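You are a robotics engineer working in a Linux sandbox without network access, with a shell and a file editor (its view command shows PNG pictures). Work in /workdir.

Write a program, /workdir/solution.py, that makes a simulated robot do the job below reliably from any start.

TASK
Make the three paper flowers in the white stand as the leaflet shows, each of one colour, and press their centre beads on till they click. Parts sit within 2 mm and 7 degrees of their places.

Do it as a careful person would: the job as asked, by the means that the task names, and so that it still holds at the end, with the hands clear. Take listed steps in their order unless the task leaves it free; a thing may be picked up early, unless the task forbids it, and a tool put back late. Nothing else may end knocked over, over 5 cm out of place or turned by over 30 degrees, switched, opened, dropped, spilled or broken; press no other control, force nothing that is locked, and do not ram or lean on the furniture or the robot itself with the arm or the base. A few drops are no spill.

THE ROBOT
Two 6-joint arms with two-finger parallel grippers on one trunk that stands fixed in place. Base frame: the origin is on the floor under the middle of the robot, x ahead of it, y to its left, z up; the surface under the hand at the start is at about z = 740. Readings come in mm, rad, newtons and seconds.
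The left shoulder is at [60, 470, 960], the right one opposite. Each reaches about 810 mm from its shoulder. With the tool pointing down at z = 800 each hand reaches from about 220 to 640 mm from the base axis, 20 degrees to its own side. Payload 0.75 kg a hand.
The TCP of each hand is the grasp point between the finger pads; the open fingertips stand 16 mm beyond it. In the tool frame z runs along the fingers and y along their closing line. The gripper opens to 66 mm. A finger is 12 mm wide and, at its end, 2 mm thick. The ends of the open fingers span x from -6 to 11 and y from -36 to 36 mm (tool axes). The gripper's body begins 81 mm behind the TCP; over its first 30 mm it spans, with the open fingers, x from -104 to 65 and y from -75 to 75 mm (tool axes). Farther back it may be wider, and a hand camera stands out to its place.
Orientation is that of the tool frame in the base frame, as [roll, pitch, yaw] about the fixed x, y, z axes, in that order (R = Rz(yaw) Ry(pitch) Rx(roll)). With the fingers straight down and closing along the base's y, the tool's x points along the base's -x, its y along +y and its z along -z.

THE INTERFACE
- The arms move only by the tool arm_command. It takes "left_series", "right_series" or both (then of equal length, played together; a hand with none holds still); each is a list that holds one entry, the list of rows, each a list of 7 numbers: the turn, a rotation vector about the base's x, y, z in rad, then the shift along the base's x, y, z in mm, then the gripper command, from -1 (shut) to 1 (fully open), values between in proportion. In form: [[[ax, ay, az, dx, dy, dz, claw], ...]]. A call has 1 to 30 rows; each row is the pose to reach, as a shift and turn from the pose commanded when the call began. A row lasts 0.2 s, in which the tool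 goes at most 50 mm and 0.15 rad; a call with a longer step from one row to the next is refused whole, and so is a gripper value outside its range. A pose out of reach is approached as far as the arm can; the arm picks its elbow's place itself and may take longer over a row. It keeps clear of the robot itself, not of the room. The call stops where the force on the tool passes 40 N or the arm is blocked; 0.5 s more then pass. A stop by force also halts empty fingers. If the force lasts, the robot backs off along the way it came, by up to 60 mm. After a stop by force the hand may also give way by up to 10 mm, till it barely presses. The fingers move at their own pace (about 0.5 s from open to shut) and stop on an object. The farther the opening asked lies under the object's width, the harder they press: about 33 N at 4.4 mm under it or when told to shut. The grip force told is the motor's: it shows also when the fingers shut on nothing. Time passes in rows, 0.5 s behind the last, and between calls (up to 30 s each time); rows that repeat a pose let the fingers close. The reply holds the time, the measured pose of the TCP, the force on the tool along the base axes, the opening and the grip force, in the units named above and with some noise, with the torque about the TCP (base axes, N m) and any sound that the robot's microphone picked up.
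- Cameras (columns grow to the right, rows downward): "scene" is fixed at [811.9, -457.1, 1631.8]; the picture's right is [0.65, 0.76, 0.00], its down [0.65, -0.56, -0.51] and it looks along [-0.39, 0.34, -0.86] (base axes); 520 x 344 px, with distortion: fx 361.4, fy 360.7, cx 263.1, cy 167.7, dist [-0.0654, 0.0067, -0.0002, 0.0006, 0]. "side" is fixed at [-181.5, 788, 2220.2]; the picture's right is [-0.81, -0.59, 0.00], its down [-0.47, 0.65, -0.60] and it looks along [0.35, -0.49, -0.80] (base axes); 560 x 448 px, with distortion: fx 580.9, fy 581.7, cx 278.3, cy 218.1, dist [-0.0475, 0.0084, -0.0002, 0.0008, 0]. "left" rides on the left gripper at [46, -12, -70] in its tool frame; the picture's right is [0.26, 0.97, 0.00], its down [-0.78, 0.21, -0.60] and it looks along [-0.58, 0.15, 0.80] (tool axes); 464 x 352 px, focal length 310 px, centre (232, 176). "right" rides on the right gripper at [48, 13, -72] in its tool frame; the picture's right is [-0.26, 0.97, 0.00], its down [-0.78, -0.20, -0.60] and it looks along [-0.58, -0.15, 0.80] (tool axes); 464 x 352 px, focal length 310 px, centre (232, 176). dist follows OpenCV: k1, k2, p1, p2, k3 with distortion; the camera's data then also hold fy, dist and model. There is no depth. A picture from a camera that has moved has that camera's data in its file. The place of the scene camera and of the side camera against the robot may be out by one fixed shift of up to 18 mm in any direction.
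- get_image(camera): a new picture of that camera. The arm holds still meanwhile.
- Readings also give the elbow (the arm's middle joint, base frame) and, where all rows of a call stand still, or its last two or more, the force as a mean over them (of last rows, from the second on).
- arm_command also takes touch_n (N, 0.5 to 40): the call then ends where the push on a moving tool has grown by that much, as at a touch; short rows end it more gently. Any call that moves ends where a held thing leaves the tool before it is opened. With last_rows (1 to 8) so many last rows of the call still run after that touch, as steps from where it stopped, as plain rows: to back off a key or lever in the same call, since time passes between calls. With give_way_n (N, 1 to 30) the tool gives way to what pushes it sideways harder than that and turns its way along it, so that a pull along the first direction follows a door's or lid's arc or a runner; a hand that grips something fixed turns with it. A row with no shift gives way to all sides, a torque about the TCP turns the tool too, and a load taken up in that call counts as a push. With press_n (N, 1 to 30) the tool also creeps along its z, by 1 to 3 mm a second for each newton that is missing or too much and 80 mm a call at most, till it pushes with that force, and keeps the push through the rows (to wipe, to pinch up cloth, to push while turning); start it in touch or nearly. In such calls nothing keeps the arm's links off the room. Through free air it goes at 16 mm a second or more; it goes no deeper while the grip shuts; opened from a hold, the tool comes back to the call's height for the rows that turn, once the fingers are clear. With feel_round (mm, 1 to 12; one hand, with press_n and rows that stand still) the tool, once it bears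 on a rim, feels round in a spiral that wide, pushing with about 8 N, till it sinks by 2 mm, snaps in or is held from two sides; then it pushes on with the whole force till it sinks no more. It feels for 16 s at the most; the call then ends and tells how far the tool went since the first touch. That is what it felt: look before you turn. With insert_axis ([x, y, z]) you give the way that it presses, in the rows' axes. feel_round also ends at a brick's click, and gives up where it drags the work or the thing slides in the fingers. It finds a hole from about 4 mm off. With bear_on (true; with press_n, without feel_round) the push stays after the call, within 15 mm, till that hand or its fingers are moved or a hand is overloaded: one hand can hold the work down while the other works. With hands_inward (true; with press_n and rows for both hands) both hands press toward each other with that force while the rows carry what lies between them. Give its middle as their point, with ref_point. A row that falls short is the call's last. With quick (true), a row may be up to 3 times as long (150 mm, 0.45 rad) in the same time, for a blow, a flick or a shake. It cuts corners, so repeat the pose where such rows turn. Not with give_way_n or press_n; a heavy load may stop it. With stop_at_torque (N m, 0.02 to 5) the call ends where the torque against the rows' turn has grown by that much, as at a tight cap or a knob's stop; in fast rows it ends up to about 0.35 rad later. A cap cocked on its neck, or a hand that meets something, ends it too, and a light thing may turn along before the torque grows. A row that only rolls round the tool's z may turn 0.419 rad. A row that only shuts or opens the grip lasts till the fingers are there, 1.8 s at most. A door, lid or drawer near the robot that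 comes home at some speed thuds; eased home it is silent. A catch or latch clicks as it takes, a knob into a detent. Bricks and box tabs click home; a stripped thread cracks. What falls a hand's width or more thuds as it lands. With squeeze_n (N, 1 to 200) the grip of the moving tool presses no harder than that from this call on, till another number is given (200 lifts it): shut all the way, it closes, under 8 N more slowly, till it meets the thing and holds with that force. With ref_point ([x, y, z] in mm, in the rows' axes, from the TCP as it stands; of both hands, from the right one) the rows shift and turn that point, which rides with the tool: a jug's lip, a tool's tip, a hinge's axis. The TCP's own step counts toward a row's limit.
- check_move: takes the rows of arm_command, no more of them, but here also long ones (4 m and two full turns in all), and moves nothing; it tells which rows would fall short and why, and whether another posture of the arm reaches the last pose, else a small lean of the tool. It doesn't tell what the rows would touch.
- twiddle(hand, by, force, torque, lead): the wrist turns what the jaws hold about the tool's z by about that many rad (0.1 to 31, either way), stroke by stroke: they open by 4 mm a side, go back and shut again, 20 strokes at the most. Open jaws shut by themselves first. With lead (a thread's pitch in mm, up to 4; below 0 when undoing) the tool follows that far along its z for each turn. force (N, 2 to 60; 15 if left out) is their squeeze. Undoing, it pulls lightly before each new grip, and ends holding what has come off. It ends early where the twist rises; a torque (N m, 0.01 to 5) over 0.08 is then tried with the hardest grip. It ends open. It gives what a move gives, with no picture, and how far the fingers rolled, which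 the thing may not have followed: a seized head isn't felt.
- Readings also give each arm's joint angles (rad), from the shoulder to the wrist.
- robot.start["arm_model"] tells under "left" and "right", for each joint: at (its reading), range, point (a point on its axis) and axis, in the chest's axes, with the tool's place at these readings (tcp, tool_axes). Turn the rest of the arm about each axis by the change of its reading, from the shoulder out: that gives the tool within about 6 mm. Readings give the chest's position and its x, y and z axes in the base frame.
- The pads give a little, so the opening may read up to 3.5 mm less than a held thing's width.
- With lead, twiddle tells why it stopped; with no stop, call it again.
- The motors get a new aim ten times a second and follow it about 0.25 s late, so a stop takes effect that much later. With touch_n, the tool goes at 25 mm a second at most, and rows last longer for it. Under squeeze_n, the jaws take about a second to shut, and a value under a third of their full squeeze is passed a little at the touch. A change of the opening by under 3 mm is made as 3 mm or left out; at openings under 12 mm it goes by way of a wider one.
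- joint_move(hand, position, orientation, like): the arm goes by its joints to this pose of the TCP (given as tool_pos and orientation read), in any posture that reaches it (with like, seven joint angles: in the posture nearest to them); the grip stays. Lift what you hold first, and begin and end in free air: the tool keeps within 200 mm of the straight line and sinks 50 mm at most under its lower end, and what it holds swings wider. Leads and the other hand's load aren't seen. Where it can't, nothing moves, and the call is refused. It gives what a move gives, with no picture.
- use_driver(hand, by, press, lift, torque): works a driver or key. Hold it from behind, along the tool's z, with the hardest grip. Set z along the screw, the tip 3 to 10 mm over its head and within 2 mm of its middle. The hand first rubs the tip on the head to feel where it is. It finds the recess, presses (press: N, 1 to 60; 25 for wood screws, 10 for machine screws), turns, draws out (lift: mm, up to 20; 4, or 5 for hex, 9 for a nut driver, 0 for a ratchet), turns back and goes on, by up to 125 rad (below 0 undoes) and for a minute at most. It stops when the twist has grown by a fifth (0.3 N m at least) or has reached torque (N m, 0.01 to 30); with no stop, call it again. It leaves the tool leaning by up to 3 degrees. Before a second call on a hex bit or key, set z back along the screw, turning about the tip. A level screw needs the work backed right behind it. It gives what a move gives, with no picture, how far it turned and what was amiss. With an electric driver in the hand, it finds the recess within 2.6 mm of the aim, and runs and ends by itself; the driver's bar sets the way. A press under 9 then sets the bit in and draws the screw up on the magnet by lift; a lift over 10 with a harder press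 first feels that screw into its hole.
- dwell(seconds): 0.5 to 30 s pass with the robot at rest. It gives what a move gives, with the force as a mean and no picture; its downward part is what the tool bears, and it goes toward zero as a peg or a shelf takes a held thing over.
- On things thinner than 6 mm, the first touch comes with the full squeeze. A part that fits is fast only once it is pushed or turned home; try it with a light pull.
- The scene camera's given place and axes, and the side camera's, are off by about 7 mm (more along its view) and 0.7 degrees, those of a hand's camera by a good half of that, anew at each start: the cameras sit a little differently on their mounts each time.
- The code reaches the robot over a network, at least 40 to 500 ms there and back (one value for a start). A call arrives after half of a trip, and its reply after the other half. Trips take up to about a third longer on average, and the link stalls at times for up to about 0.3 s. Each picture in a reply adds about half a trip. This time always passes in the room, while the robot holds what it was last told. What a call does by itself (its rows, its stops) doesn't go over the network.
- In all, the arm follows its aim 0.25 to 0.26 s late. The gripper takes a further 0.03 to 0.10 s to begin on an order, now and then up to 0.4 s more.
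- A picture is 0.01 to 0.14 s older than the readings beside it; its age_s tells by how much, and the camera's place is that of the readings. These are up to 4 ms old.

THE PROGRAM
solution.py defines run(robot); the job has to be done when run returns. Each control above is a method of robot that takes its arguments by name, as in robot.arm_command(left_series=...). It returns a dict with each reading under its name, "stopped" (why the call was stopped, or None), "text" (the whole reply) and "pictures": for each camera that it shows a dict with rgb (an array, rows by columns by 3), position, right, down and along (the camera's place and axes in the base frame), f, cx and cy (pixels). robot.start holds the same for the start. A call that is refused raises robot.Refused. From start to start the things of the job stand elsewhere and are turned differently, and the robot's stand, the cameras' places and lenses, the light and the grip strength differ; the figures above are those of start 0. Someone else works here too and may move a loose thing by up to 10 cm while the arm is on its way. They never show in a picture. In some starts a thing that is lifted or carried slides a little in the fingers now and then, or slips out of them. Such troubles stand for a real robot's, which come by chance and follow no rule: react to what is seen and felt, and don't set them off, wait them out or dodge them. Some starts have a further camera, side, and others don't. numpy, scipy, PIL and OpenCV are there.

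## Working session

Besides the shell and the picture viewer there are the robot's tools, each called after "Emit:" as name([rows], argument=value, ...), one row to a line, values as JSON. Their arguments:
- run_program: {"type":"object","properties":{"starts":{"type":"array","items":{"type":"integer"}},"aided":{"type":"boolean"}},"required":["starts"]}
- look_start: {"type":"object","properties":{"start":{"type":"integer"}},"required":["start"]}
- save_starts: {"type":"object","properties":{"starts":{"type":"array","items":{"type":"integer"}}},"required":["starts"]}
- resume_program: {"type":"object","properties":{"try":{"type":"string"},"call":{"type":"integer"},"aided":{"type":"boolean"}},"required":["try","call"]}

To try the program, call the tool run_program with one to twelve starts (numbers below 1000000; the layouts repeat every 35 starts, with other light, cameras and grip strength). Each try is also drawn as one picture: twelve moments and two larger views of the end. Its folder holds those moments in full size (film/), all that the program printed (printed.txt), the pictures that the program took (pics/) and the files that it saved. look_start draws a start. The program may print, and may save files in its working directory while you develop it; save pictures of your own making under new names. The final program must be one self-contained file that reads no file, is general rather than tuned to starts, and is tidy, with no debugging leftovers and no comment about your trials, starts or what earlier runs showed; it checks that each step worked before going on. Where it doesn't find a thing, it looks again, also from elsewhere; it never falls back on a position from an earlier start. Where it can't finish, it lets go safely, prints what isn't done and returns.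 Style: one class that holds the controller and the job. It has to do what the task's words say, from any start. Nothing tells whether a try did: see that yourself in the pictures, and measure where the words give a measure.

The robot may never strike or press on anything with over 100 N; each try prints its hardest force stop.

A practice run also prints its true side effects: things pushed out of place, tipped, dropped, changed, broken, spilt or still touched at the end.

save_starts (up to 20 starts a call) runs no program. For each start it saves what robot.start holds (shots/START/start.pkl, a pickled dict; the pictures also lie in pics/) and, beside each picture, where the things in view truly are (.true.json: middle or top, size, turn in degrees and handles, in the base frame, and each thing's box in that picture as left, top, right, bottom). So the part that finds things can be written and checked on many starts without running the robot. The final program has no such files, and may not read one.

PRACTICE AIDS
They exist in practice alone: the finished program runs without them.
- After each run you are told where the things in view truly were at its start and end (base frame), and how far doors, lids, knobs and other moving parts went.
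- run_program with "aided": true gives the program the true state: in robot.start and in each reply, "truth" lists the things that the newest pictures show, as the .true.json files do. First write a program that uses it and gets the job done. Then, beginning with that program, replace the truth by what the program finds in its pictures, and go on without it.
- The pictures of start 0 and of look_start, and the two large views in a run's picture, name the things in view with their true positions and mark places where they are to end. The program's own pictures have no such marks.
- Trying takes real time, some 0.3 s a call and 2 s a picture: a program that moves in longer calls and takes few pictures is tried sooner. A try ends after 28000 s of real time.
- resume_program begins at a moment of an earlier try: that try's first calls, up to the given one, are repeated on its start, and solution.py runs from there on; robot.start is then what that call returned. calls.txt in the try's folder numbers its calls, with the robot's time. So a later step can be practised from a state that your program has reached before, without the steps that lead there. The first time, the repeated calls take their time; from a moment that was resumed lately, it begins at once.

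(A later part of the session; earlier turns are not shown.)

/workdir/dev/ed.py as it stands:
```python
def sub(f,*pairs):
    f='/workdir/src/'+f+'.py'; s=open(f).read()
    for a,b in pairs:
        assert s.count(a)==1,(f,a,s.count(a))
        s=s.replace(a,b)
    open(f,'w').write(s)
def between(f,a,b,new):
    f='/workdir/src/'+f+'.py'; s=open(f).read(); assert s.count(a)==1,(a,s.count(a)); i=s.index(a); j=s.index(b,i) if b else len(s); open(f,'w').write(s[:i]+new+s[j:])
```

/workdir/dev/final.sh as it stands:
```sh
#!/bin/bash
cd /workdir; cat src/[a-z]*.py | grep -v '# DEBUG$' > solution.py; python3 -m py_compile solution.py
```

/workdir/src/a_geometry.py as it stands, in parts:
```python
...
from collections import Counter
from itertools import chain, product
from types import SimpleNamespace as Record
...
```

```bash
cd /workdir; cat src/i_skills.py
```

```text
    # ------------------------------------------------------------ handling

    def shut(self, side, squeeze):
        self.set_opening(side, 0)
        self.send(side, [self.arms[side].aim] * 2, squeeze_n=squeeze)

    def grips(self, side):
        """Whether the shut fingers stand as far apart as their part is wide."""
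        arm = self.arms[side]
        return max(0.8 * arm.held.width - 4, 2) < arm.opening < arm.held.width + 4

    def open_to(self, side, opening):
        """Moves the fingers gently to an opening."""
        arm = self.arms[side]
        self.set_opening(side, opening)
        self.send(side, [arm.aim] * 3, squeeze_n=5)
        print('blocked', opening, arm.opening) if arm.opening < opening - 1.5 else None  # DEBUG

    def let_go(self, side, pose, gap=12.0):
        """Opens the fingers by a gap and notes the pose that the part should drop into."""
        arm = self.arms[side]
        part, arm.held = arm.held.part, None
        part.pose = pose
        if part.kind == "bead":
            self.shut(side, 4)
        self.open_to(side, min(GRASPS[part.kind].width + gap, OPEN))

    def free_view(self, side, opening):
        """The pixels of a hand's picture that the fingers leave free at an opening."""
        return self.past_fingers(Record(**{**vars(self.arms[side].shot), "opening": opening}))

    def seen_from(self, side, poses, points):
        """Where points would lie in the hand's picture at other poses of the tool."""
        shot = self.arms[side].shot
        return project(shot, apply(shot.tool @ invert(poses), points))

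    def check_place(self, part, shot):
        """Corrects a loose part's pose from a close picture, and makes sure that it lies about as expected."""
        shape, before = SHAPES[part.kind], part.pose
        top = find_pin(shot, apply(before, STEM * UP), 6) if part.kind == "stem" and before[2, 2] > 0.5 else None
        if top is not None:
            part.sure, pose = True, frame(top - STEM * UP)
        else:
            view = self.clear_for(stalk_view(shot, before) if part.kind == "stem" else shot, part, lowest(shape, before) + 3)
            pose, miss = refit(part.kind, part.colour, before, [view], 4)
            agrees = length(apply(pose, shape.hull) - apply(before, shape.hull)).max() < 4
            part.sure, pose = miss < FAIR_MISS[part.kind] + 0.15 * agrees, self.settled(part.kind, pose)
            part.sure &= lowest(shape, pose) > TABLE_Z - 5
            print('check', part.kind, _p(before), '->', _p(pose), round(float(miss), 3))  # DEBUG
        if part.sure:
            part.pose = pose
        if not part.sure or length(apply(pose, shape.hull) - apply(before, shape.hull)).max() > 9:
            raise RuntimeError(f"the {NAMES[part.kind]} isn't where it was")

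    def ease_up(self, side):
        """Lifts the fingertips just off what they bear on, so that they can close."""
        print('ease', self.arms[side].opening)  # DEBUG
        self.glide(side, shifted(self.tool_pose(side), 0.8 * UP), force=np.zeros(3))

    def pick(self, part, plan):
        """Takes a part up, with a last look at it from just above."""
        side, table = plan.side, GRASPS[part.kind]
        arm, tool = self.arms[side], part.pose @ plan.grasp
        body, (width, gape) = apply(part.pose, SHAPES[part.kind].hull), span(part.kind, part.pose, plan.slack)
        above = shifted(tool, max(45, body[:, 2].max() + 18 - apply(tool, FINGERTIPS)[2]) * UP)
        opening = OPEN if self.room(side, above[None], OPEN, self.obstacles())[0] > 12 else gape
        in_view = sample(self.free_view(side, opening), self.seen_from(side, above, body)).mean() > 0.6
        in_view = part.kind == "stem" or (looks_down(tool) and (in_view or part.kind == "card"))
        if not in_view:
            self.check_place(part, next(self.views_of(body, 140, 1), arm.shot))
        self.set_opening(side, opening)
        self.travel(side, above)
        if in_view:
            self.check_place(part, self.look(side))
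        tool, part.sure = part.pose @ plan.grasp, False
        if opening > gape + 3:
            self.open_to(side, gape)
        self.set_opening(side, gape)
        near = length(self.steer(side, shifted(tool, 14 * UP), within=(1.5, 2.0), tries=2, pace=12.0)) < 7
        if not near or length(miss := self.steer(side, tool, tries=3, pace=6.0)) > 3.5:
            raise RuntimeError(f"the fingers don't get round the {NAMES[part.kind]}")
        if miss[2] > 1:
            self.ease_up(side)
        self.shut(side, table.squeeze)
        if arm.opening > width + 0.5:
            self.ease_up(side)
            self.shut(side, table.squeeze)
        off = invert(self.tool_pose(side)) @ tool
        centred = frame(apply(off, FINGERTIPS) * [1, 0, 1], turn(turn_between(frame(), off) * [0, 1, 0])) @ frame(-FINGERTIPS)
        arm.held = Record(part=part, pose=centred @ invert(plan.grasp), width=width, detours=plan.detours, tries=0,
                          bound=None)
        print('shut', part.kind, side, arm.opening, 'miss', miss.round(1), _p(tool))  # DEBUG
        if not self.grips(side):
            self.let_go(side, part.pose)
            raise RuntimeError(f"the fingers missed the {NAMES[part.kind]}")
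        self.rise(side, 45 if part.kind == "stem" else 35, pace=6.0)
        self.fit_load(self.look(side))
        part.misses, part.shaded = 0, False

    def past_load(self, shot):
        """The picture without what the hand holds."""
        held = self.arms[shot.side].held
        if not held:
            return shot
        shape = SHAPES[held.part.kind]
        return without(shot, apply(shot.tool @ held.pose, shape.hull + 1.5 * np.sign(shape.hull - shape.centre)))

    def fit_load(self, shot):
        """Finds how the part lies in the hand; returns whether the picture showed that well."""
        held = self.arms[shot.side].held
        part, pose = held.part, shot.tool @ held.pose
        if not self.grips(shot.side):
            raise RuntimeError(f"the {NAMES[part.kind]} has slipped from the fingers")
        if part.kind == "stem":
            seen = find_held_stem(shot, pose) if held.pose[0, 2] > 0.3 else None
            print('load stem', None if seen is None else ((seen - pose)[:3, 3].round(1), np.degrees(turn_between(pose, seen)).round(1)), shot.opening)  # DEBUG
            held.pose = held.pose if seen is None else invert(shot.tool) @ seen
            return seen is not None
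        view = self.alone(shot, part)
        if part.kind == "bead":
            view.clear = view.clear & ~grow(blur(shot.image, 1.5).max(2) < 0.13, 1)
        if shown(view, SHAPES[part.kind], pose) < 0.15:
            print('load hidden')  # DEBUG
            return False
        pose, miss = refit(part.kind, part.colour, pose, [view])
        print('load', part.kind, 'moved', (pose - shot.tool @ held.pose)[:3, 3].round(1), 'turn', np.degrees(turn_between(shot.tool @ held.pose, pose)).round(1), 'miss %.3f shown %.2f' % (miss, shown(view, SHAPES[part.kind], pose)), shot.opening)  # DEBUG
        seen = invert(shot.tool) @ pose
        if part.kind == "bead" and (abs(apply(seen, SHAPES["bead"].centre)[1]) > 1.3 or abs((seen - held.pose)[1, 2]) > 0.2):
            return False
        if miss < FAIR_MISS[part.kind] + 0.1:
            held.pose = seen
        return miss < FAIR_MISS[part.kind]

    def peek(self, side, pose, points, other=None):
        """A picture of some points past the hand's load, from near a pose, with little behind the load that looks like it.

        Given another picture, it is taken from a different direction than that one.
        """
        arm = self.arms[side]
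        beside = self.past_load(arm.shot).clear
        shifts = np.concatenate([ring(radius, lift, count=16) for radius in range(0, 121, 8) for lift in (0, 15, 35)])
        free = grow(np.pad(beside, 1), -9)[1:-1, 1:-1]
        shifts = shifts[sample(free, self.seen_from(side, shifted(pose, shifts), points)).all(-1)]
        poses, eye = shifted(pose, shifts), arm.model.mount[:3, 3]
        ways = unit(points.mean(0) - apply(poses, eye))
        costs = length(shifts) / 50 + 3 * length(ways[:, :2]) + 0.3 * strain(self.joints_for(side, poses), 1.0)
        for part in self.lookalikes(arm.held.part):
            pixels = self.seen_from(side, poses, as_balls(part.kind, part.pose)[:, :3])
            costs += np.minimum(0.15 * sample(grow(arm.shot.clear & ~beside, 6), pixels).sum(-1), 1.5)
        if other:
            costs -= 9 * np.minimum(length(ways - unit(points.mean(0) - other.pose[:3, 3])), 0.45)
        obstacles = self.obstacles()
        for k in np.argsort(costs)[:np.isfinite(costs).sum()]:
            if self.room(side, poses[k:k + 1], arm.opening, obstacles)[0] > 6:
                self.travel(side, poses[k])
                return self.look(side)
        return None

    def sight(self, side, pose, finder, guess, reach):
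        """Finds a hole or a pin past the hand's load, and checks the load too; None if there is no view of it."""
        shot = None
        for _ in range(3):
            shot = self.peek(side, pose, guess + ring(reach, 0), shot)
            if shot is None:
                return None
            self.fit_load(shot)
            spot = finder(self.past_load(shot), guess, reach)
            if spot is not None:
                print('sight', (spot - guess).round(1))  # DEBUG
                return spot
        self.stand.sure = False
        raise RuntimeError("the stand isn't where it was")

    def tool_for(self, side, kind, flower):
        """The tool's pose in the frame of the held part's place, chosen anew if the part has turned in the fingers."""
        held = self.arms[side].held
        goal = self.release_pose(kind, flower)
        tools, costs = self.give_costs(side, held.part, invert(held.pose)[None], goal, slack=1.0)
        costs = costs[0] + 0.1 * length(self.joints_for(side, tools[0]) - self.arms[side].joints)
        if costs.min() == np.inf:
            held.tries = TRIES_PER_GRASP
            raise RuntimeError(f"the {NAMES[kind]} sits badly in the fingers")
        return shifted(tools[0, np.argmin(costs)], -goal[:3, 3])

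    def line_up(self, side, flower, finder, guess, reach, height):
        """Finds a hole or pin from a height over it; returns it and the tool's pose with the held part's foot there."""
        kind = self.arms[side].held.part.kind
        for _ in range(2):
            planned = self.tool_for(side, kind, flower)
            guess = self.sight(side, shifted(planned, guess + height * UP), finder, guess, reach)
            if guess is None:
                raise RuntimeError(f"there is no view past the {NAMES[kind]}")
            tool = self.tool_for(side, kind, flower)
            if length(turn_between(planned, tool)) < 0.12:
                break
        return guess, shifted(tool, guess)

    def upright_at(self, side, spot):
        """The tool's pose, turned as little as can be, with the held part upright and its foot at a spot."""
        grasp = self.arms[side].held.pose
        axes = (self.tool_pose(side) @ grasp)[:3, :3]
        return frame(spot, turn(np.cross(axes[:, 2], UP)) @ axes) @ invert(grasp)

    def post_watcher(self, side, hole, tried):
        """Brings the other hand, if it can, to where it sees the held stem over a hole from a side not yet tried."""
        watcher, arm, tool = OTHER[side], self.arms[side], self.tool_pose(side)
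        busy = arm_balls(side, arm.joints)
        obstacles = np.r_[self.obstacles(), busy, busy + [0, 0, 60, 0]]
        poses, costs = map(np.concatenate, zip(*(
            self.viewpoints(watcher, hole + np.outer([0, 25, 50], UP), distance, SIDEWAYS, obstacles) for distance in (200, 260, 320))))
        ways = (hole - apply(poses, self.arms[watcher].model.mount[:3, 3])) * [1, 1, 0]
        costs += length(ways) / 100 + 8 * (unit(ways) @ unit(np.cross(tool[:3, 1], UP))) ** 2
        for part in self.lookalikes(arm.held.part):
            if part.kind == "stem" and length((part.pose[:3, 3] - hole)[:2]) < 2.5 * PITCH:
                costs += 2 * (np.abs(np.cross(unit(ways), part.pose[:3, 3] - hole)[:, 2]) < 20)
        for way in tried:
            costs += 4 * (unit(ways) @ way > 0.97)
        if not len(costs):
            return False
        tried.append(unit(ways)[np.argmin(costs)])
        print('watcher', _p(poses[np.argmin(costs)]), costs.min().round(1), ways[np.argmin(costs)].round())  # DEBUG
        self.set_opening(watcher, OPEN)
        self.travel(watcher, poses[np.argmin(costs)], alone=False)
        return True

    def watch_stem(self, side, hole):
        """Corrects the held stem's swing, which its own hand can't see; returns whether the other hand's picture showed it."""
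        held, tool, shot = self.arms[side].held, self.tool_pose(side), self.look(OTHER[side])
        pose = tool @ held.pose
        seen = find_card_hole(without(shot, apply(pose, rings((4.5, 0), (4.5, 60)))), hole, 7, 0.27)
        if seen is None:
            return False
        shot.pose = shifted(shot.pose, hole - seen)
        way = unit(np.cross(tool[:3, 1], UP))
        swing = find_swing(shot, pose, way)
        print('watch', (seen - hole).round(1), way.round(2), (pose[:3, 3] - hole).round(1))  # DEBUG
        if swing is not None:
            held.pose = invert(tool) @ frame(pose[:3, 3] + swing * way, turn(np.cross(way, UP) * swing / SHOULDER_Z) @ pose[:3, :3])
        return swing is not None

    def lower(self, side, tool, heights, contact):
        """Brings the held part down in exact steps toward a pose of the tool; under a height it may be touching.

        It gives up where the part is held up. Returns by how much the tool is still too high.
        """
        foot = self.arms[side].held.pose[:3, 3]
        for height in heights:
            if height > contact:
                self.steer(side, shifted(tool, height * UP), foot, (0.55, 1.3))
            else:
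                self.glide(side, shifted(tool, height * UP), foot, force=np.zeros(3))
            place = apply(self.tool_pose(side), foot) - apply(tool, foot)
            print('  lowered', round(height, 1), (place - height * UP).round(1))  # DEBUG
            if height <= contact and place[2] > height + 3.5:
                break
        return place[2] - heights[-1]

    def jiggle(self, side):
        """Circles and bobs the hand a little, so that a part that bears on a hole's rim finds the hole."""
        aim = self.arms[side].aim
        circle = np.r_[ring(2.5, 0, count=4), ring(4.5, 0, count=6)]
        self.send(side, [shifted(aim, shift + rise * UP) for shift in circle for rise in (4, 4, -3, -3)] + [aim])

    def went_in(self, side, left):
        """Whether the held part came down freely, without being pushed up or over in the fingers."""
        held, shot = self.arms[side].held, self.look(side)
        before = held.pose
        if not self.fit_load(shot):
            held.pose = before
        change = shot.tool @ held.pose @ invert(before) @ invert(shot.tool)
        middle = apply(shot.tool @ before, SHAPES[held.part.kind].centre)
        return left + (apply(change, middle) - middle)[2] < 3 and change[2, 2] > 0.985

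    def draw(self, side, pose, shift, weight=NUDGE):
        """Bears on a flat thing with shut fingertips, at a pose of the tool, and draws it along by a shift."""
        self.set_opening(side, 0)
        self.travel(side, shifted(pose, 20 * UP))
        self.shut(side, 30)
        self.steer(side, shifted(pose, 3 * UP), CORNER, (2.0, 1.5), 2)
        self.glide(side, shifted(pose, -1.5 * UP), CORNER, 3.0, force=-weight * UP)
        start = self.tool_pose(side)
        for drag in (0.4, 0.7, 1.0):
            self.glide(side, shifted(start, shift), CORNER, max(1.5, length(shift) / 12), force=weight * (drag * unit(shift) - UP))
            gone = apply(self.tool_pose(side), CORNER) - apply(start, CORNER)
            print('nudge', side, shift.round(1), drag, gone.round(1), (apply(start, CORNER) - apply(pose, CORNER)).round(1))  # DEBUG
            if gone @ unit(shift) > 0.9 * length(shift) - 0.5:
                break
        self.glide(side, self.tool_pose(side), CORNER, force=-0.5 * NUDGE * UP)
        self.glide(side, shifted(self.tool_pose(side), 10 * UP), CORNER, 4.0, force=np.zeros(3))

    def nudge(self, spot, shift, weight):
        """Draws a spot of the card along by a small shift, bearing on it with some weight."""
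        axes, tilts = all_round(20, 30, 40, 50)
        poses = frame(spot, axes) @ frame(-CORNER)
        side, best = self.easiest([shifted(poses, 6 * UP)], tilts, 0, self.obstacles())
        self.draw(side, poses[best], shift, weight)

    def contacts(self, part, way):
        """How fingertips can move a loose part some way: each with the spots that they pass, whether they draw it, and a cost."""
        shape = SHAPES[part.kind]
        middle, body = apply(part.pose, shape.centre), as_balls(part.kind, part.pose)[:, :3]
        spots = middle + np.outer(np.linspace(((body - middle) @ way).min() - 13, SHOVE - shape.radius, 4), way)
        for rise, cost in ((-3, 0.0), (5, 1.0)):
            height = max(middle[2] + rise, self.floor_under(spots, 8).max() + 2.5)
            yield spots * [1, 1, 0] + height * UP, False, cost
        if part.kind not in ROUND and abs(part.pose[2, 2]) > 0.9:
            hub = apply(part.pose, np.outer([0, shape.hub], UP))
            yield hub[np.argmax(hub[:, 2])] + np.outer(np.linspace(0, SHOVE, 4), way), True, 2.0
        if part.kind in ("collar", *CUPS) and part.pose[2, 2] > 0.9:
            petals = apply(part.pose, ring(0.62 * shape.radius, 2, count=6))
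            yield petals[np.argmax(petals @ way)] + np.outer(np.linspace(0, SHOVE, 4), way), True, 3.5

    def shove_cost(self, part, way):
        """How poor it is to move a loose part some way: for what it passes, and for where it ends."""
        obstacles, body = self.obstacles(but=part), as_balls(part.kind, part.pose)[:, :3]
        swept = np.concatenate([body + share * SHOVE * way for share in (0.33, 0.67, 1)])
        crowded = np.exp(np.clip(obstacles[:, 3] - cdist(swept, obstacles[:, :3]), -60, 0).max() / 4 + 3)
        step = self.floor_under(swept, 0).max() > self.floor_under(body, 0).max()
        cramped = max(SHAPES[part.kind].radius + 15 - on_grid(self.plain, body.mean(0, keepdims=True) + SHOVE * way)[0], 0) / 20
        return crowded + 8 * step + cramped + min(self.take_costs(part, shifted(part.pose, SHOVE * way), keep=6).min(), 7)

    def shove(self, part):
        """Pushes or draws a part that can't be grasped where it lies to a better place, with shut fingertips."""
        obstacles, body = self.obstacles(but=part), as_balls(part.kind, part.pose)
        part.sure, part.misses, best = False, 0, Record(cost=np.inf)
        if length(self.fixtures[:, :3] - part.pose[:3, 3]).min() < 5 or (part.kind == "stem" and part.pose[2, 2] > 0.9):
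            return
        rolled = all_round(47)[0][:, None] @ rotation(2, [np.pi / 2, -np.pi / 2])
        axes, ways = np.r_[all_round(12, 25, 37, 43, 48)[0], rolled.reshape(-1, 3, 3)], ring(1, 0, count=16)
        lifts = np.outer(np.abs(axes[:, 2, :2]) @ [5, 2], UP)
        for poor, way in sorted(zip((self.shove_cost(part, way) for way in ways), ways), key=lambda choice: choice[0]):
            for (spots, draws, cost), side in product(self.contacts(part, way), SIDES):
                least = poor + cost + 1.5 * self.arms[side].parked
                if least < best.cost:
                    poses = frame(spots[:, None] + lifts, axes) @ frame([-3.6, 0, -TIP])
                    costs = (least + self.pose_costs(side, poses[0], 0, obstacles if draws else np.r_[obstacles, body], 25, 1.0)
                             + self.pose_costs(side, poses[1:], 0, obstacles, 25, 1.0).max(0))
                    if costs.min() < best.cost:
                        best = Record(cost=costs.min(), side=side, poses=poses[:, np.argmin(costs)], way=way, draws=draws)
        if best.cost == np.inf:
            raise RuntimeError(f"there is no way to push the {NAMES[part.kind]} free")
        print('shove', part.kind, best.side, best.way.round(2), best.draws, round(best.cost, 1), _p(best.poses[0]))  # DEBUG
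        if best.draws:
            self.draw(best.side, best.poses[0], SHOVE * best.way)
        else:
            self.set_opening(best.side, 0)
            self.travel(best.side, shifted(best.poses[0], 25 * UP))
            self.shut(best.side, 30)
            if length(self.steer(best.side, best.poses[0], within=(2.0, 1.5), tries=2, pace=6.0)) > 5:
                raise RuntimeError(f"the fingertips don't get behind the {NAMES[part.kind]}")
            self.glide(best.side, best.poses[-1], pace=5.0, force=np.zeros(3))
        part.pose = shifted(part.pose, SHOVE * best.way)
        part.pose[2, 3] += self.floor_under(part.pose[:3, 3]) - lowest(SHAPES[part.kind], part.pose)
        self.rise(best.side, 20)
        self.open_to(best.side, 25)
        self.rise(best.side, 20)

    def jamming_peg(self, part):
        """The place of a board's peg that sticks up between a cup's petals, or None."""
        if part.kind not in CUPS or part.pose[2, 2] < 0.95:
            return None
        peg = self.fixtures[np.argmin(length(self.fixtures[:, :3] - part.pose[:3, 3])), :3]
        radius = length(peg - part.pose[:3, 3])
        return peg if radius > 7 and np.interp(radius, *SHAPES[part.kind].profile) < 4 else None

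    def pry(self, part, peg):
        """Levers a cup off a peg that it is jammed on by bearing on its far rim, which also keeps the board down."""
        shape, (axes, tilts) = SHAPES[part.kind], all_round(0, 10, 20)
        away, tips = unit((part.pose[:3, 3] - peg) * [1, 1, 0]), np.array([FINGERTIPS[0], 0, TIP])
        offsets = frame((shape.radius - 1) * away + shape.height * UP, axes) @ frame(-tips)
        side, best = self.easiest([shifted(offsets, part.pose[:3, 3])], 6 * tilts + 8 * np.abs(axes[..., 1] @ away), 12,
                                  self.obstacles(but=part))
        self.set_opening(side, OPEN)
        self.travel(side, shifted(offsets[best], part.pose[:3, 3] + 50 * UP))
        self.check_place(part, self.look(side))
        tool, part.sure, part.pried = shifted(offsets[best], part.pose[:3, 3]), False, True
        self.open_to(side, 12)
        self.steer(side, shifted(tool, 5 * UP), tips, (1.3, 2.0), 3)
        for force in (0, 3, 6, 9, 12):
            self.glide(side, shifted(tool, -9.5 * UP), tips, 2.5, force=-force * UP)
            print('pry', force, _p(tool), (apply(self.tool_pose(side), tips) - apply(tool, tips)).round(1), self.reply[side + '_ft_force'])  # DEBUG
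            if apply(self.tool_pose(side), tips)[2] < apply(tool, tips)[2] - 7.5:
                break
        self.glide(side, shifted(tool, 5 * UP), tips, 2.5, force=np.zeros(3))
        self.rise(side, 30)

    def back_out(self, side, gape, flower):
        """Lifts fingers that were told an opening out of a flower, first freeing any cup that they are wedged in."""
        arm = self.arms[side]
        for _ in range(3):
            if arm.opening < gape - 1.1:
                self.rise(side, 3.5)
                self.open_to(side, arm.opening - 3)
                self.open_to(side, gape)
        self.rise(side, 7, 3.5)
        self.rise(side, self.pin_top(flower)[2] + 26 - apply(self.tool_pose(side), FINGERTIPS)[2])

    def twist(self, kind, flower, pose, move):
        """Moves a part on a flower's pin a little from a pose, and turns it till it lies straight.

        Lifted, it turns alone; pushed down, it takes the whole flower along.
        """
        table, goal = TWISTS[kind], frame(pose[:3, 3], self.seat(kind, flower)[:3, :3])
        grasps = (table.symmetry @ table.poses[:, None]).reshape(-1, 4, 4)
        side, best = self.easiest([pose @ grasps, goal @ grasps], np.repeat(table.costs, len(table.symmetry)), table.gape,
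                                  self.obstacles_round(pose))
        self.set_opening(side, OPEN)
        self.travel(side, shifted(pose @ grasps[best], 35 * UP))
        tip, hub, shot = apply(pose, (STEM - STACK[kind][0]) * UP), invert(grasps[best])[:3, 3], self.look(side)
        top = find_pin(shot, tip, 5) if move[2] > 0 else find_bloom(shot, flower.colour, pose)
        shift = 0 * UP if top is None else top - tip if move[2] > 0 else (top - pose)[:3, 3] * [1, 1, 0]
        tool = shifted(pose @ grasps[best], shift)
        self.open_to(side, table.gape)
        self.steer(side, shifted(tool, 10 * UP), hub, (1.0, 2.0), 3)
        try:
            for height in (0, -1.5):
                self.steer(side, shifted(tool, height * UP), hub, (0.9, 0.9), 3, 5.0)
                self.shut(side, table.squeeze)
                print('twist', kind, side, _p(tool), (apply(self.tool_pose(side), hub) - apply(tool, hub)).round(1), self.arms[side].opening)  # DEBUG
                if self.arms[side].opening > table.width - 4:
                    moved = shifted(self.tool_pose(side), move)
                    self.glide(side, moved, hub, 3.0, force=np.zeros(3))
                    for _ in range(1 + (move[2] < 0)):
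                        self.glide(side, frame(apply(moved, hub), goal[:3, :3]) @ grasps[best], hub, force=np.zeros(3))
                    break
                self.open_to(side, table.gape)
        finally:
            self.open_to(side, table.gape)
            self.back_out(side, table.gape, flower)

    def put_down(self, side, flower):
        """Sets the held part down on the bare table, at the rest from which it gets on best."""
        held = self.arms[side].held
        part, best = held.part, Record(cost=np.inf)
        for detours in ([held.detours] if held.detours else []) + [None]:
            detours = detours or self.detours(part, flower, part.kind in ROUND)
            for rest, onward in zip(detours.rests, np.minimum(detours.onward, 50)):
                tools, costs = self.give_costs(side, part, invert(held.pose)[None], *release_at(part, rest), 0.4, 8)
                if costs.min() + onward < best.cost:
                    best = Record(cost=costs.min() + onward, rest=rest, tool=tools[0, np.argmin(costs)])
            if best.cost < np.inf:
                break
        else:
            raise RuntimeError(f"there is no room to put the {NAMES[part.kind]} down")
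        print('put down', _p(best.rest), _p(best.tool), round(best.cost, 1))  # DEBUG
        for each in self.flowers:
            if np.allclose(best.rest, self.seat("stem", each)):
                self.plant(side, each)
                part.sure = True
                return
        self.travel(side, shifted(best.tool, 16 * UP))
        self.steer(side, shifted(best.tool, 5 * UP), within=(3.0, 1.5), tries=2)
        self.steer(side, best.tool, within=(3.0, 1.0), tries=2, pace=3.0)
        part.sure = part.kind not in ROUND and (self.tool_pose(side) @ held.pose)[2, 2] > 0.85
        self.let_go(side, best.rest, 12 if part.sure or part.kind in ROUND else OPEN)
        self.rise(side, 35)

    def back_off(self):
        """After a mishap: lifts the working hand clear, and finds out whether it still holds its part."""
        for side, arm in self.arms.items():
            if arm.parked or not self.overview:
                continue
            before = self.tool_pose(side)
            if before[2, 3] < 940:
                self.rise(side, 35)
            if arm.held:
                self.shut(side, GRASPS[arm.held.part.kind].squeeze)
            if arm.held and not self.grips(side):
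                part, bound = arm.held.part, arm.held.bound
                place = apply(before @ arm.held.pose, SHAPES[part.kind].centre)
                print(f"A {NAMES[part.kind]} has left the hand.")
                self.let_go(side, None)
                part.sure, part.last = False, np.r_[place[:2], self.floor_under(place) + 8]
                if bound and length((place - bound.seat[:3, 3])[:2]) < 8:
                    part.pose, part.placed = bound.seat, bound.holder
```

```bash
cd /workdir; sed -n 686,716p runs/fake3/trace.txt | cut -c1-200; grep -n "fell" dev/fake.py; sed -n 90,100p src/a_geometry.py; sed -n 105,135p src/c1_vision.py
```

```text
== call 529 t 840 bead yellow
travel right 930 2.0 262
   pic 133 call 531 right views_of
travel right 830 6.4 699
   pic 134 call 535 right views_of
loose brown [ 618. -126.] 745.0 bead 0.001 [620.3, -123.9, 741.9] tilt 13.3 az -136 yaw -0.9
== call 535 t 856 bead yellow
plan bead right cost 1.2 take 0.3 grasp 0 direct
travel right 830 2.0 661
   pic 135 call 539 right pick
check bead [618.8, -125.3, 740.0] tilt 0.0 az 0 yaw -0.9 -> [618.9, -125.4, 740.0] tilt 0.0 az 0 yaw -1.5 0.0
shut bead right 14 miss [-0.1  0.1 -0. ] [614.0, -133.4, 762.4] tilt 30.0 az 58 yaw 58.5
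   pic 136 call 545 right pick
load bead moved [1.5 1.3 2.3] turn [ 9.  -8.2  0. ] miss 0.005 shown 0.79 14
== call 545 t 876 bead yellow
travel right 980 4.9 643
   pic 137 call 549 right peek
load bead moved [ 0.  0. -0.] turn [ 0. -0. -0.] miss 0.030 shown 0.79 14
pin score 0.99
sight [0.1 0.  0. ]
depth 4.3
  lowered 7 [-0.4  0.1 -0. ]
  lowered 4 [-0.6  0.2 -1.1]
  lowered 2 [-0.5  0.2 -0.7]
  lowered 0 [-0.3  0.3  1.3]
  lowered -2 [-0.3  0.2  0.3]
  lowered -4.5 [-0.3  0.2 -0.2]
   pic 138 call 562 right went_in
load bead moved [-0.  0. -0.] turn [-0. -0. -0.] miss 0.036 shown 0.79 14
   FAKE fell bead [477.2, 10.3, 794.5] tilt 90.0 az -33 yaw -33.2 side
== call 567 t 927 bead yellow
30:            p.pose=resting(sh,c,side_axes(p.kind,s.rng.uniform(0,6.3) if slip else heading(p.pose[:,2])) if side else rotation(2,heading(p.pose[:,0])),s.F.floor_under(c)); print('   FAKE fell',p.kind,_p(p.pose),'side' if side else '')
def unit(vectors):
    return vectors / length(vectors)[..., None]


def wrap(angle, period=2 * np.pi):
    return (angle + period / 2) % period - period / 2


def in_rows(start, poses):
    """The poses, with more between those that lie too far apart for one row."""
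    rows = [start]


def fit(shape, colours, pose, shots, trust=(30.0, 30.0, 0.6, 1.0), stages=(3.0, 1.5, 0, 0)):
    """Moves a shape till its outline matches the pictures.

    A stage above zero matches the colour masks blurred by so many pixels, a zero the fine edges.
    Trust is the expected error of the given pose: place and height (mm), tilt and spin (rad).
    Returns the pose and the share of the outline's area that still disagrees.
    """
    first, miss = pose, 9.0
    stiffness = np.diag(1 / np.repeat(trust, (2, 1, 2, 1)) ** 2)

    def moved(start, step):
        axes = start[:3, :3] @ turn(step[3:])
        return frame(apply(start, shape.centre) + step[:3] - axes @ shape.centre, axes)

    for stage in stages:
        sigma, views = max(stage, 1.0), []
        for shot in shots:
            box = window(shot, apply(pose, shape.points), 6 + 3 * stage)
            if min(box[2] - box[0], box[3] - box[1]) < 10:
                continue
            clear = crop(shot.clear, box)
            mask = crop(np.any([colour_mask(shot, colour) for colour in colours], 0), box)
            if stage:
                seen, weight = blur(mask, sigma) / (blur(clear, sigma) + 1e-6), clear.astype(np.float32)
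            else:
                seen, weight = unmix(crop(shot.image, box), render(shot, shape, pose, box), clear)
            views.append((shot, box, seen, weight, mask))
        if not views:
            return pose, 9.0
```

```bash
cd /workdir; cat > /tmp/e.py <<'EOF'
exec(open('/workdir/dev/ed.py').read())
sub('a_geometry',("from itertools import chain, product","from itertools import product"),
("def wrap(angle, period=2 * np.pi):\n    return (angle + period / 2) % period - period / 2\n\n\n",""))
EOF
python3 /tmp/e.py; sed -n 135,160p src/c1_vision.py; sed -n 12,45p dev/fake.py | cut -c1-260
```

```text
            return pose, 9.0
        pixel = sigma / scale_at(views[0][0], apply(pose, shape.centre))
        probes = np.diag([0.6 * pixel] * 3 + [2.5 * pixel / shape.size] * 3)
        for _ in range(4 if stage else 2):
            gone = np.r_[apply(pose, shape.centre) - apply(first, shape.centre),
                         first[:3, :3].T @ turn_between(first, pose)]
            normal, pull = stiffness.copy(), -stiffness @ gone
            for shot, box, seen, weight, _ in views:
                error = seen - render(shot, shape, pose, box, sigma)
                slopes = np.array([(render(shot, shape, moved(pose, probe), box, sigma)
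                                    - render(shot, shape, moved(pose, -probe), box, sigma)).ravel() / (2 * probe.sum())
                                   for probe in probes])
                weighted = slopes * (4 * sigma * weight / (1 + (error / 0.4) ** 2)).ravel()
                normal += weighted @ slopes.T
                pull += weighted @ error.ravel()
            step = np.linalg.solve(normal, pull)
            step /= max(1.0, length(step[3:]) / 0.3)
            pose = moved(pose, step)
            if (np.abs(step) < 0.3 * probes.diagonal()).all():
                break
    wrong = total = 0.0
    for shot, box, _, _, mask in views:
        model, clear = render(shot, shape, pose, box), crop(shot.clear, box)
        near = grow(model > 0.5, 4) & clear
        wrong += np.clip(np.abs(blur(mask, 1.0) - model) * 2 - 0.5, 0, 1)[near].sum()
        total += model[clear].sum()
    def rep(s,stopped=None,text=''):
        r={'stopped':stopped,'text':text+(stopped or ''),'clock':s.t}
        for h in SIDES:
            T=forward(h,s.q[h]); r[h+'_tool_pos']=list(T[:3,3]); r[h+'_joint angles']=joint_readings(h,s.q[h]); r[h+'_grip_width']=s.w[h]; r[h+'_ft_force']=[0,0,0]
        return r
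    def near_axis(s,p):
        for c,x,d in FLOWERS:
            foot=s.stand@frame([x,0,-d])
            if length((p.pose-foot)[:2,3])<3 and p.pose[2,2]>.95: return foot
    def drop(s,h,slip=False):
        p=s.held[h][0]; s.held[h]=None; foot=s.near_axis(p); sh=SHAPES[p.kind]
        if not slip and p.kind=='card' and length((p.pose-s.stand)[:3,3])<9: print('   FAKE card',_p(invert(s.stand)@p.pose)); p.pose=s.stand@frame([0,float(os.environ.get('CARD',0)),-3]); p.placed=True
        elif not slip and foot is not None and p.pose[2,3]<foot[2,3]+(126 if p.kind!='stem' else 35):
            print('   FAKE on',p.kind,_p(invert(foot)@p.pose)); p.pose=frame(apply(foot,(STACK[p.kind][0]+(p.kind=='bead')*UNCLICKED*(not getattr(p,'snap',0)))*UP),rotation(2,heading(p.pose[:,0]))); p.placed=p.kind!='stem'
        else:
            c=apply(p.pose,sh.centre)+(s.rng.normal(size=3)*25 if slip else 0)
            while slip and (s.F.floor_under(c,sh.size/2)==STAND_Z or on_grid(s.F.plain,c[None])[0]<sh.radius): c=c+s.rng.normal(size=3)*15*[1,1,0]; c[:2]=np.clip(c[:2],[300,-400],[650,400])
            side=p.kind=='stem' or p.kind=='bead' and (p.pose[2,2]<.8 or slip)
            p.pose=resting(sh,c,side_axes(p.kind,s.rng.uniform(0,6.3) if slip else heading(p.pose[:,2])) if side else rotation(2,heading(p.pose[:,0])),s.F.floor_under(c)); print('   FAKE fell',p.kind,_p(p.pose),'side' if side else '')
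    def step(s,h,T,jm=False):
        c=inverse(h,T)
        if not(c[2]>0.1 and abs(c[5])<3.1 and c[1]<-.12 and c[4]<2.199): print('   FAKE limit',h,c)
        assert np.abs(c-inverse(h,s.aim[h])).max()<.8 or jm,(c,s.q[h])
        sag,fr=joint_loads(h,s.q[h]); q=after_friction(s.q[h],c,sag+np.outer([-1,1],fr),.2)[0]+s.rng.normal(size=6)*2e-4; s.aim[h]=T; text=''
        if s.held[h]:
            p,g=s.held[h]; p.pose=s.F.tool_pose(h,q)@g
        elif 5<s.w[h]<12:
            tip=apply(s.F.tool_pose(h,q),[3.6,0,TIP+6])
            for p in s.parts:
                if p.kind=='bead' and p.placed and length((apply(s.tool(h),[3.6,0,TIP+6])-p.pose[:3,3])[:2])<7:
                    under=p.pose[2,3]+11-tip[2]
                    if under>0:
                        if under>24 and not getattr(p,'snap',0): p.snap=1; p.pose=shifted(p.pose,-UNCLICKED*UP); return 'heard: snap'
                        if under<6 and apply(s.tool(h),[3.6,0,TIP+6])[2]>p.pose[2,3]+11+.2: s.q[h]=s.F.joints_for(h,shifted(s.F.tool_pose(h,q),under*UP))
```

```bash
cd /workdir; sed -n 160,164p src/c1_vision.py; cat > /tmp/e.py <<'EOF'
exec(open('/workdir/dev/ed.py').read())
sub('c1_vision',("    first, miss = pose, 9.0\n","    first = pose\n"))
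EOF
python3 /tmp/e.py; dev/final.sh; python3 -m pyflakes solution.py 2>&1 | head; python3 -c "
import ast,sys
t=ast.parse(open('solution.py').read())
import builtins
defined=set(dir(builtins))
for n in ast.walk(t):
    if isinstance(n,(ast.FunctionDef,ast.ClassDef)): defined.add(n.name)
    if isinstance(n,ast.arg): defined.add(n.arg)
    if isinstance(n,ast.Name) and isinstance(n.ctx,ast.Store): defined.add(n.id)
    if isinstance(n,ast.alias): defined.add((n.asname or n.name).split('.')[0])
    if isinstance(n,ast.ExceptHandler) and n.name: defined.add(n.name)
print({n.id for n in ast.walk(t) if isinstance(n,ast.Name)}-defined)
"; grep -n "DEBUG\|print(" solution.py
```

```text
        total += model[clear].sum()
    return pose, wrong / total if total > 20 else 9.0


def refit(kind, colour, pose, shots, reach=3.0):
python3.13: No module named pyflakes
set()
2653:                print(f"A {NAMES[part.kind]} has left the hand.")
3022:            print(f"Trouble at {self.reply['clock']:.0f} s: {trouble}.")
3057:            print(f"Not done: the {NAMES[step.kind]}" + (f" of the {step.flower.colour} flower." if step.flower else "."))
3059:            print("The three flowers are made.")
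```

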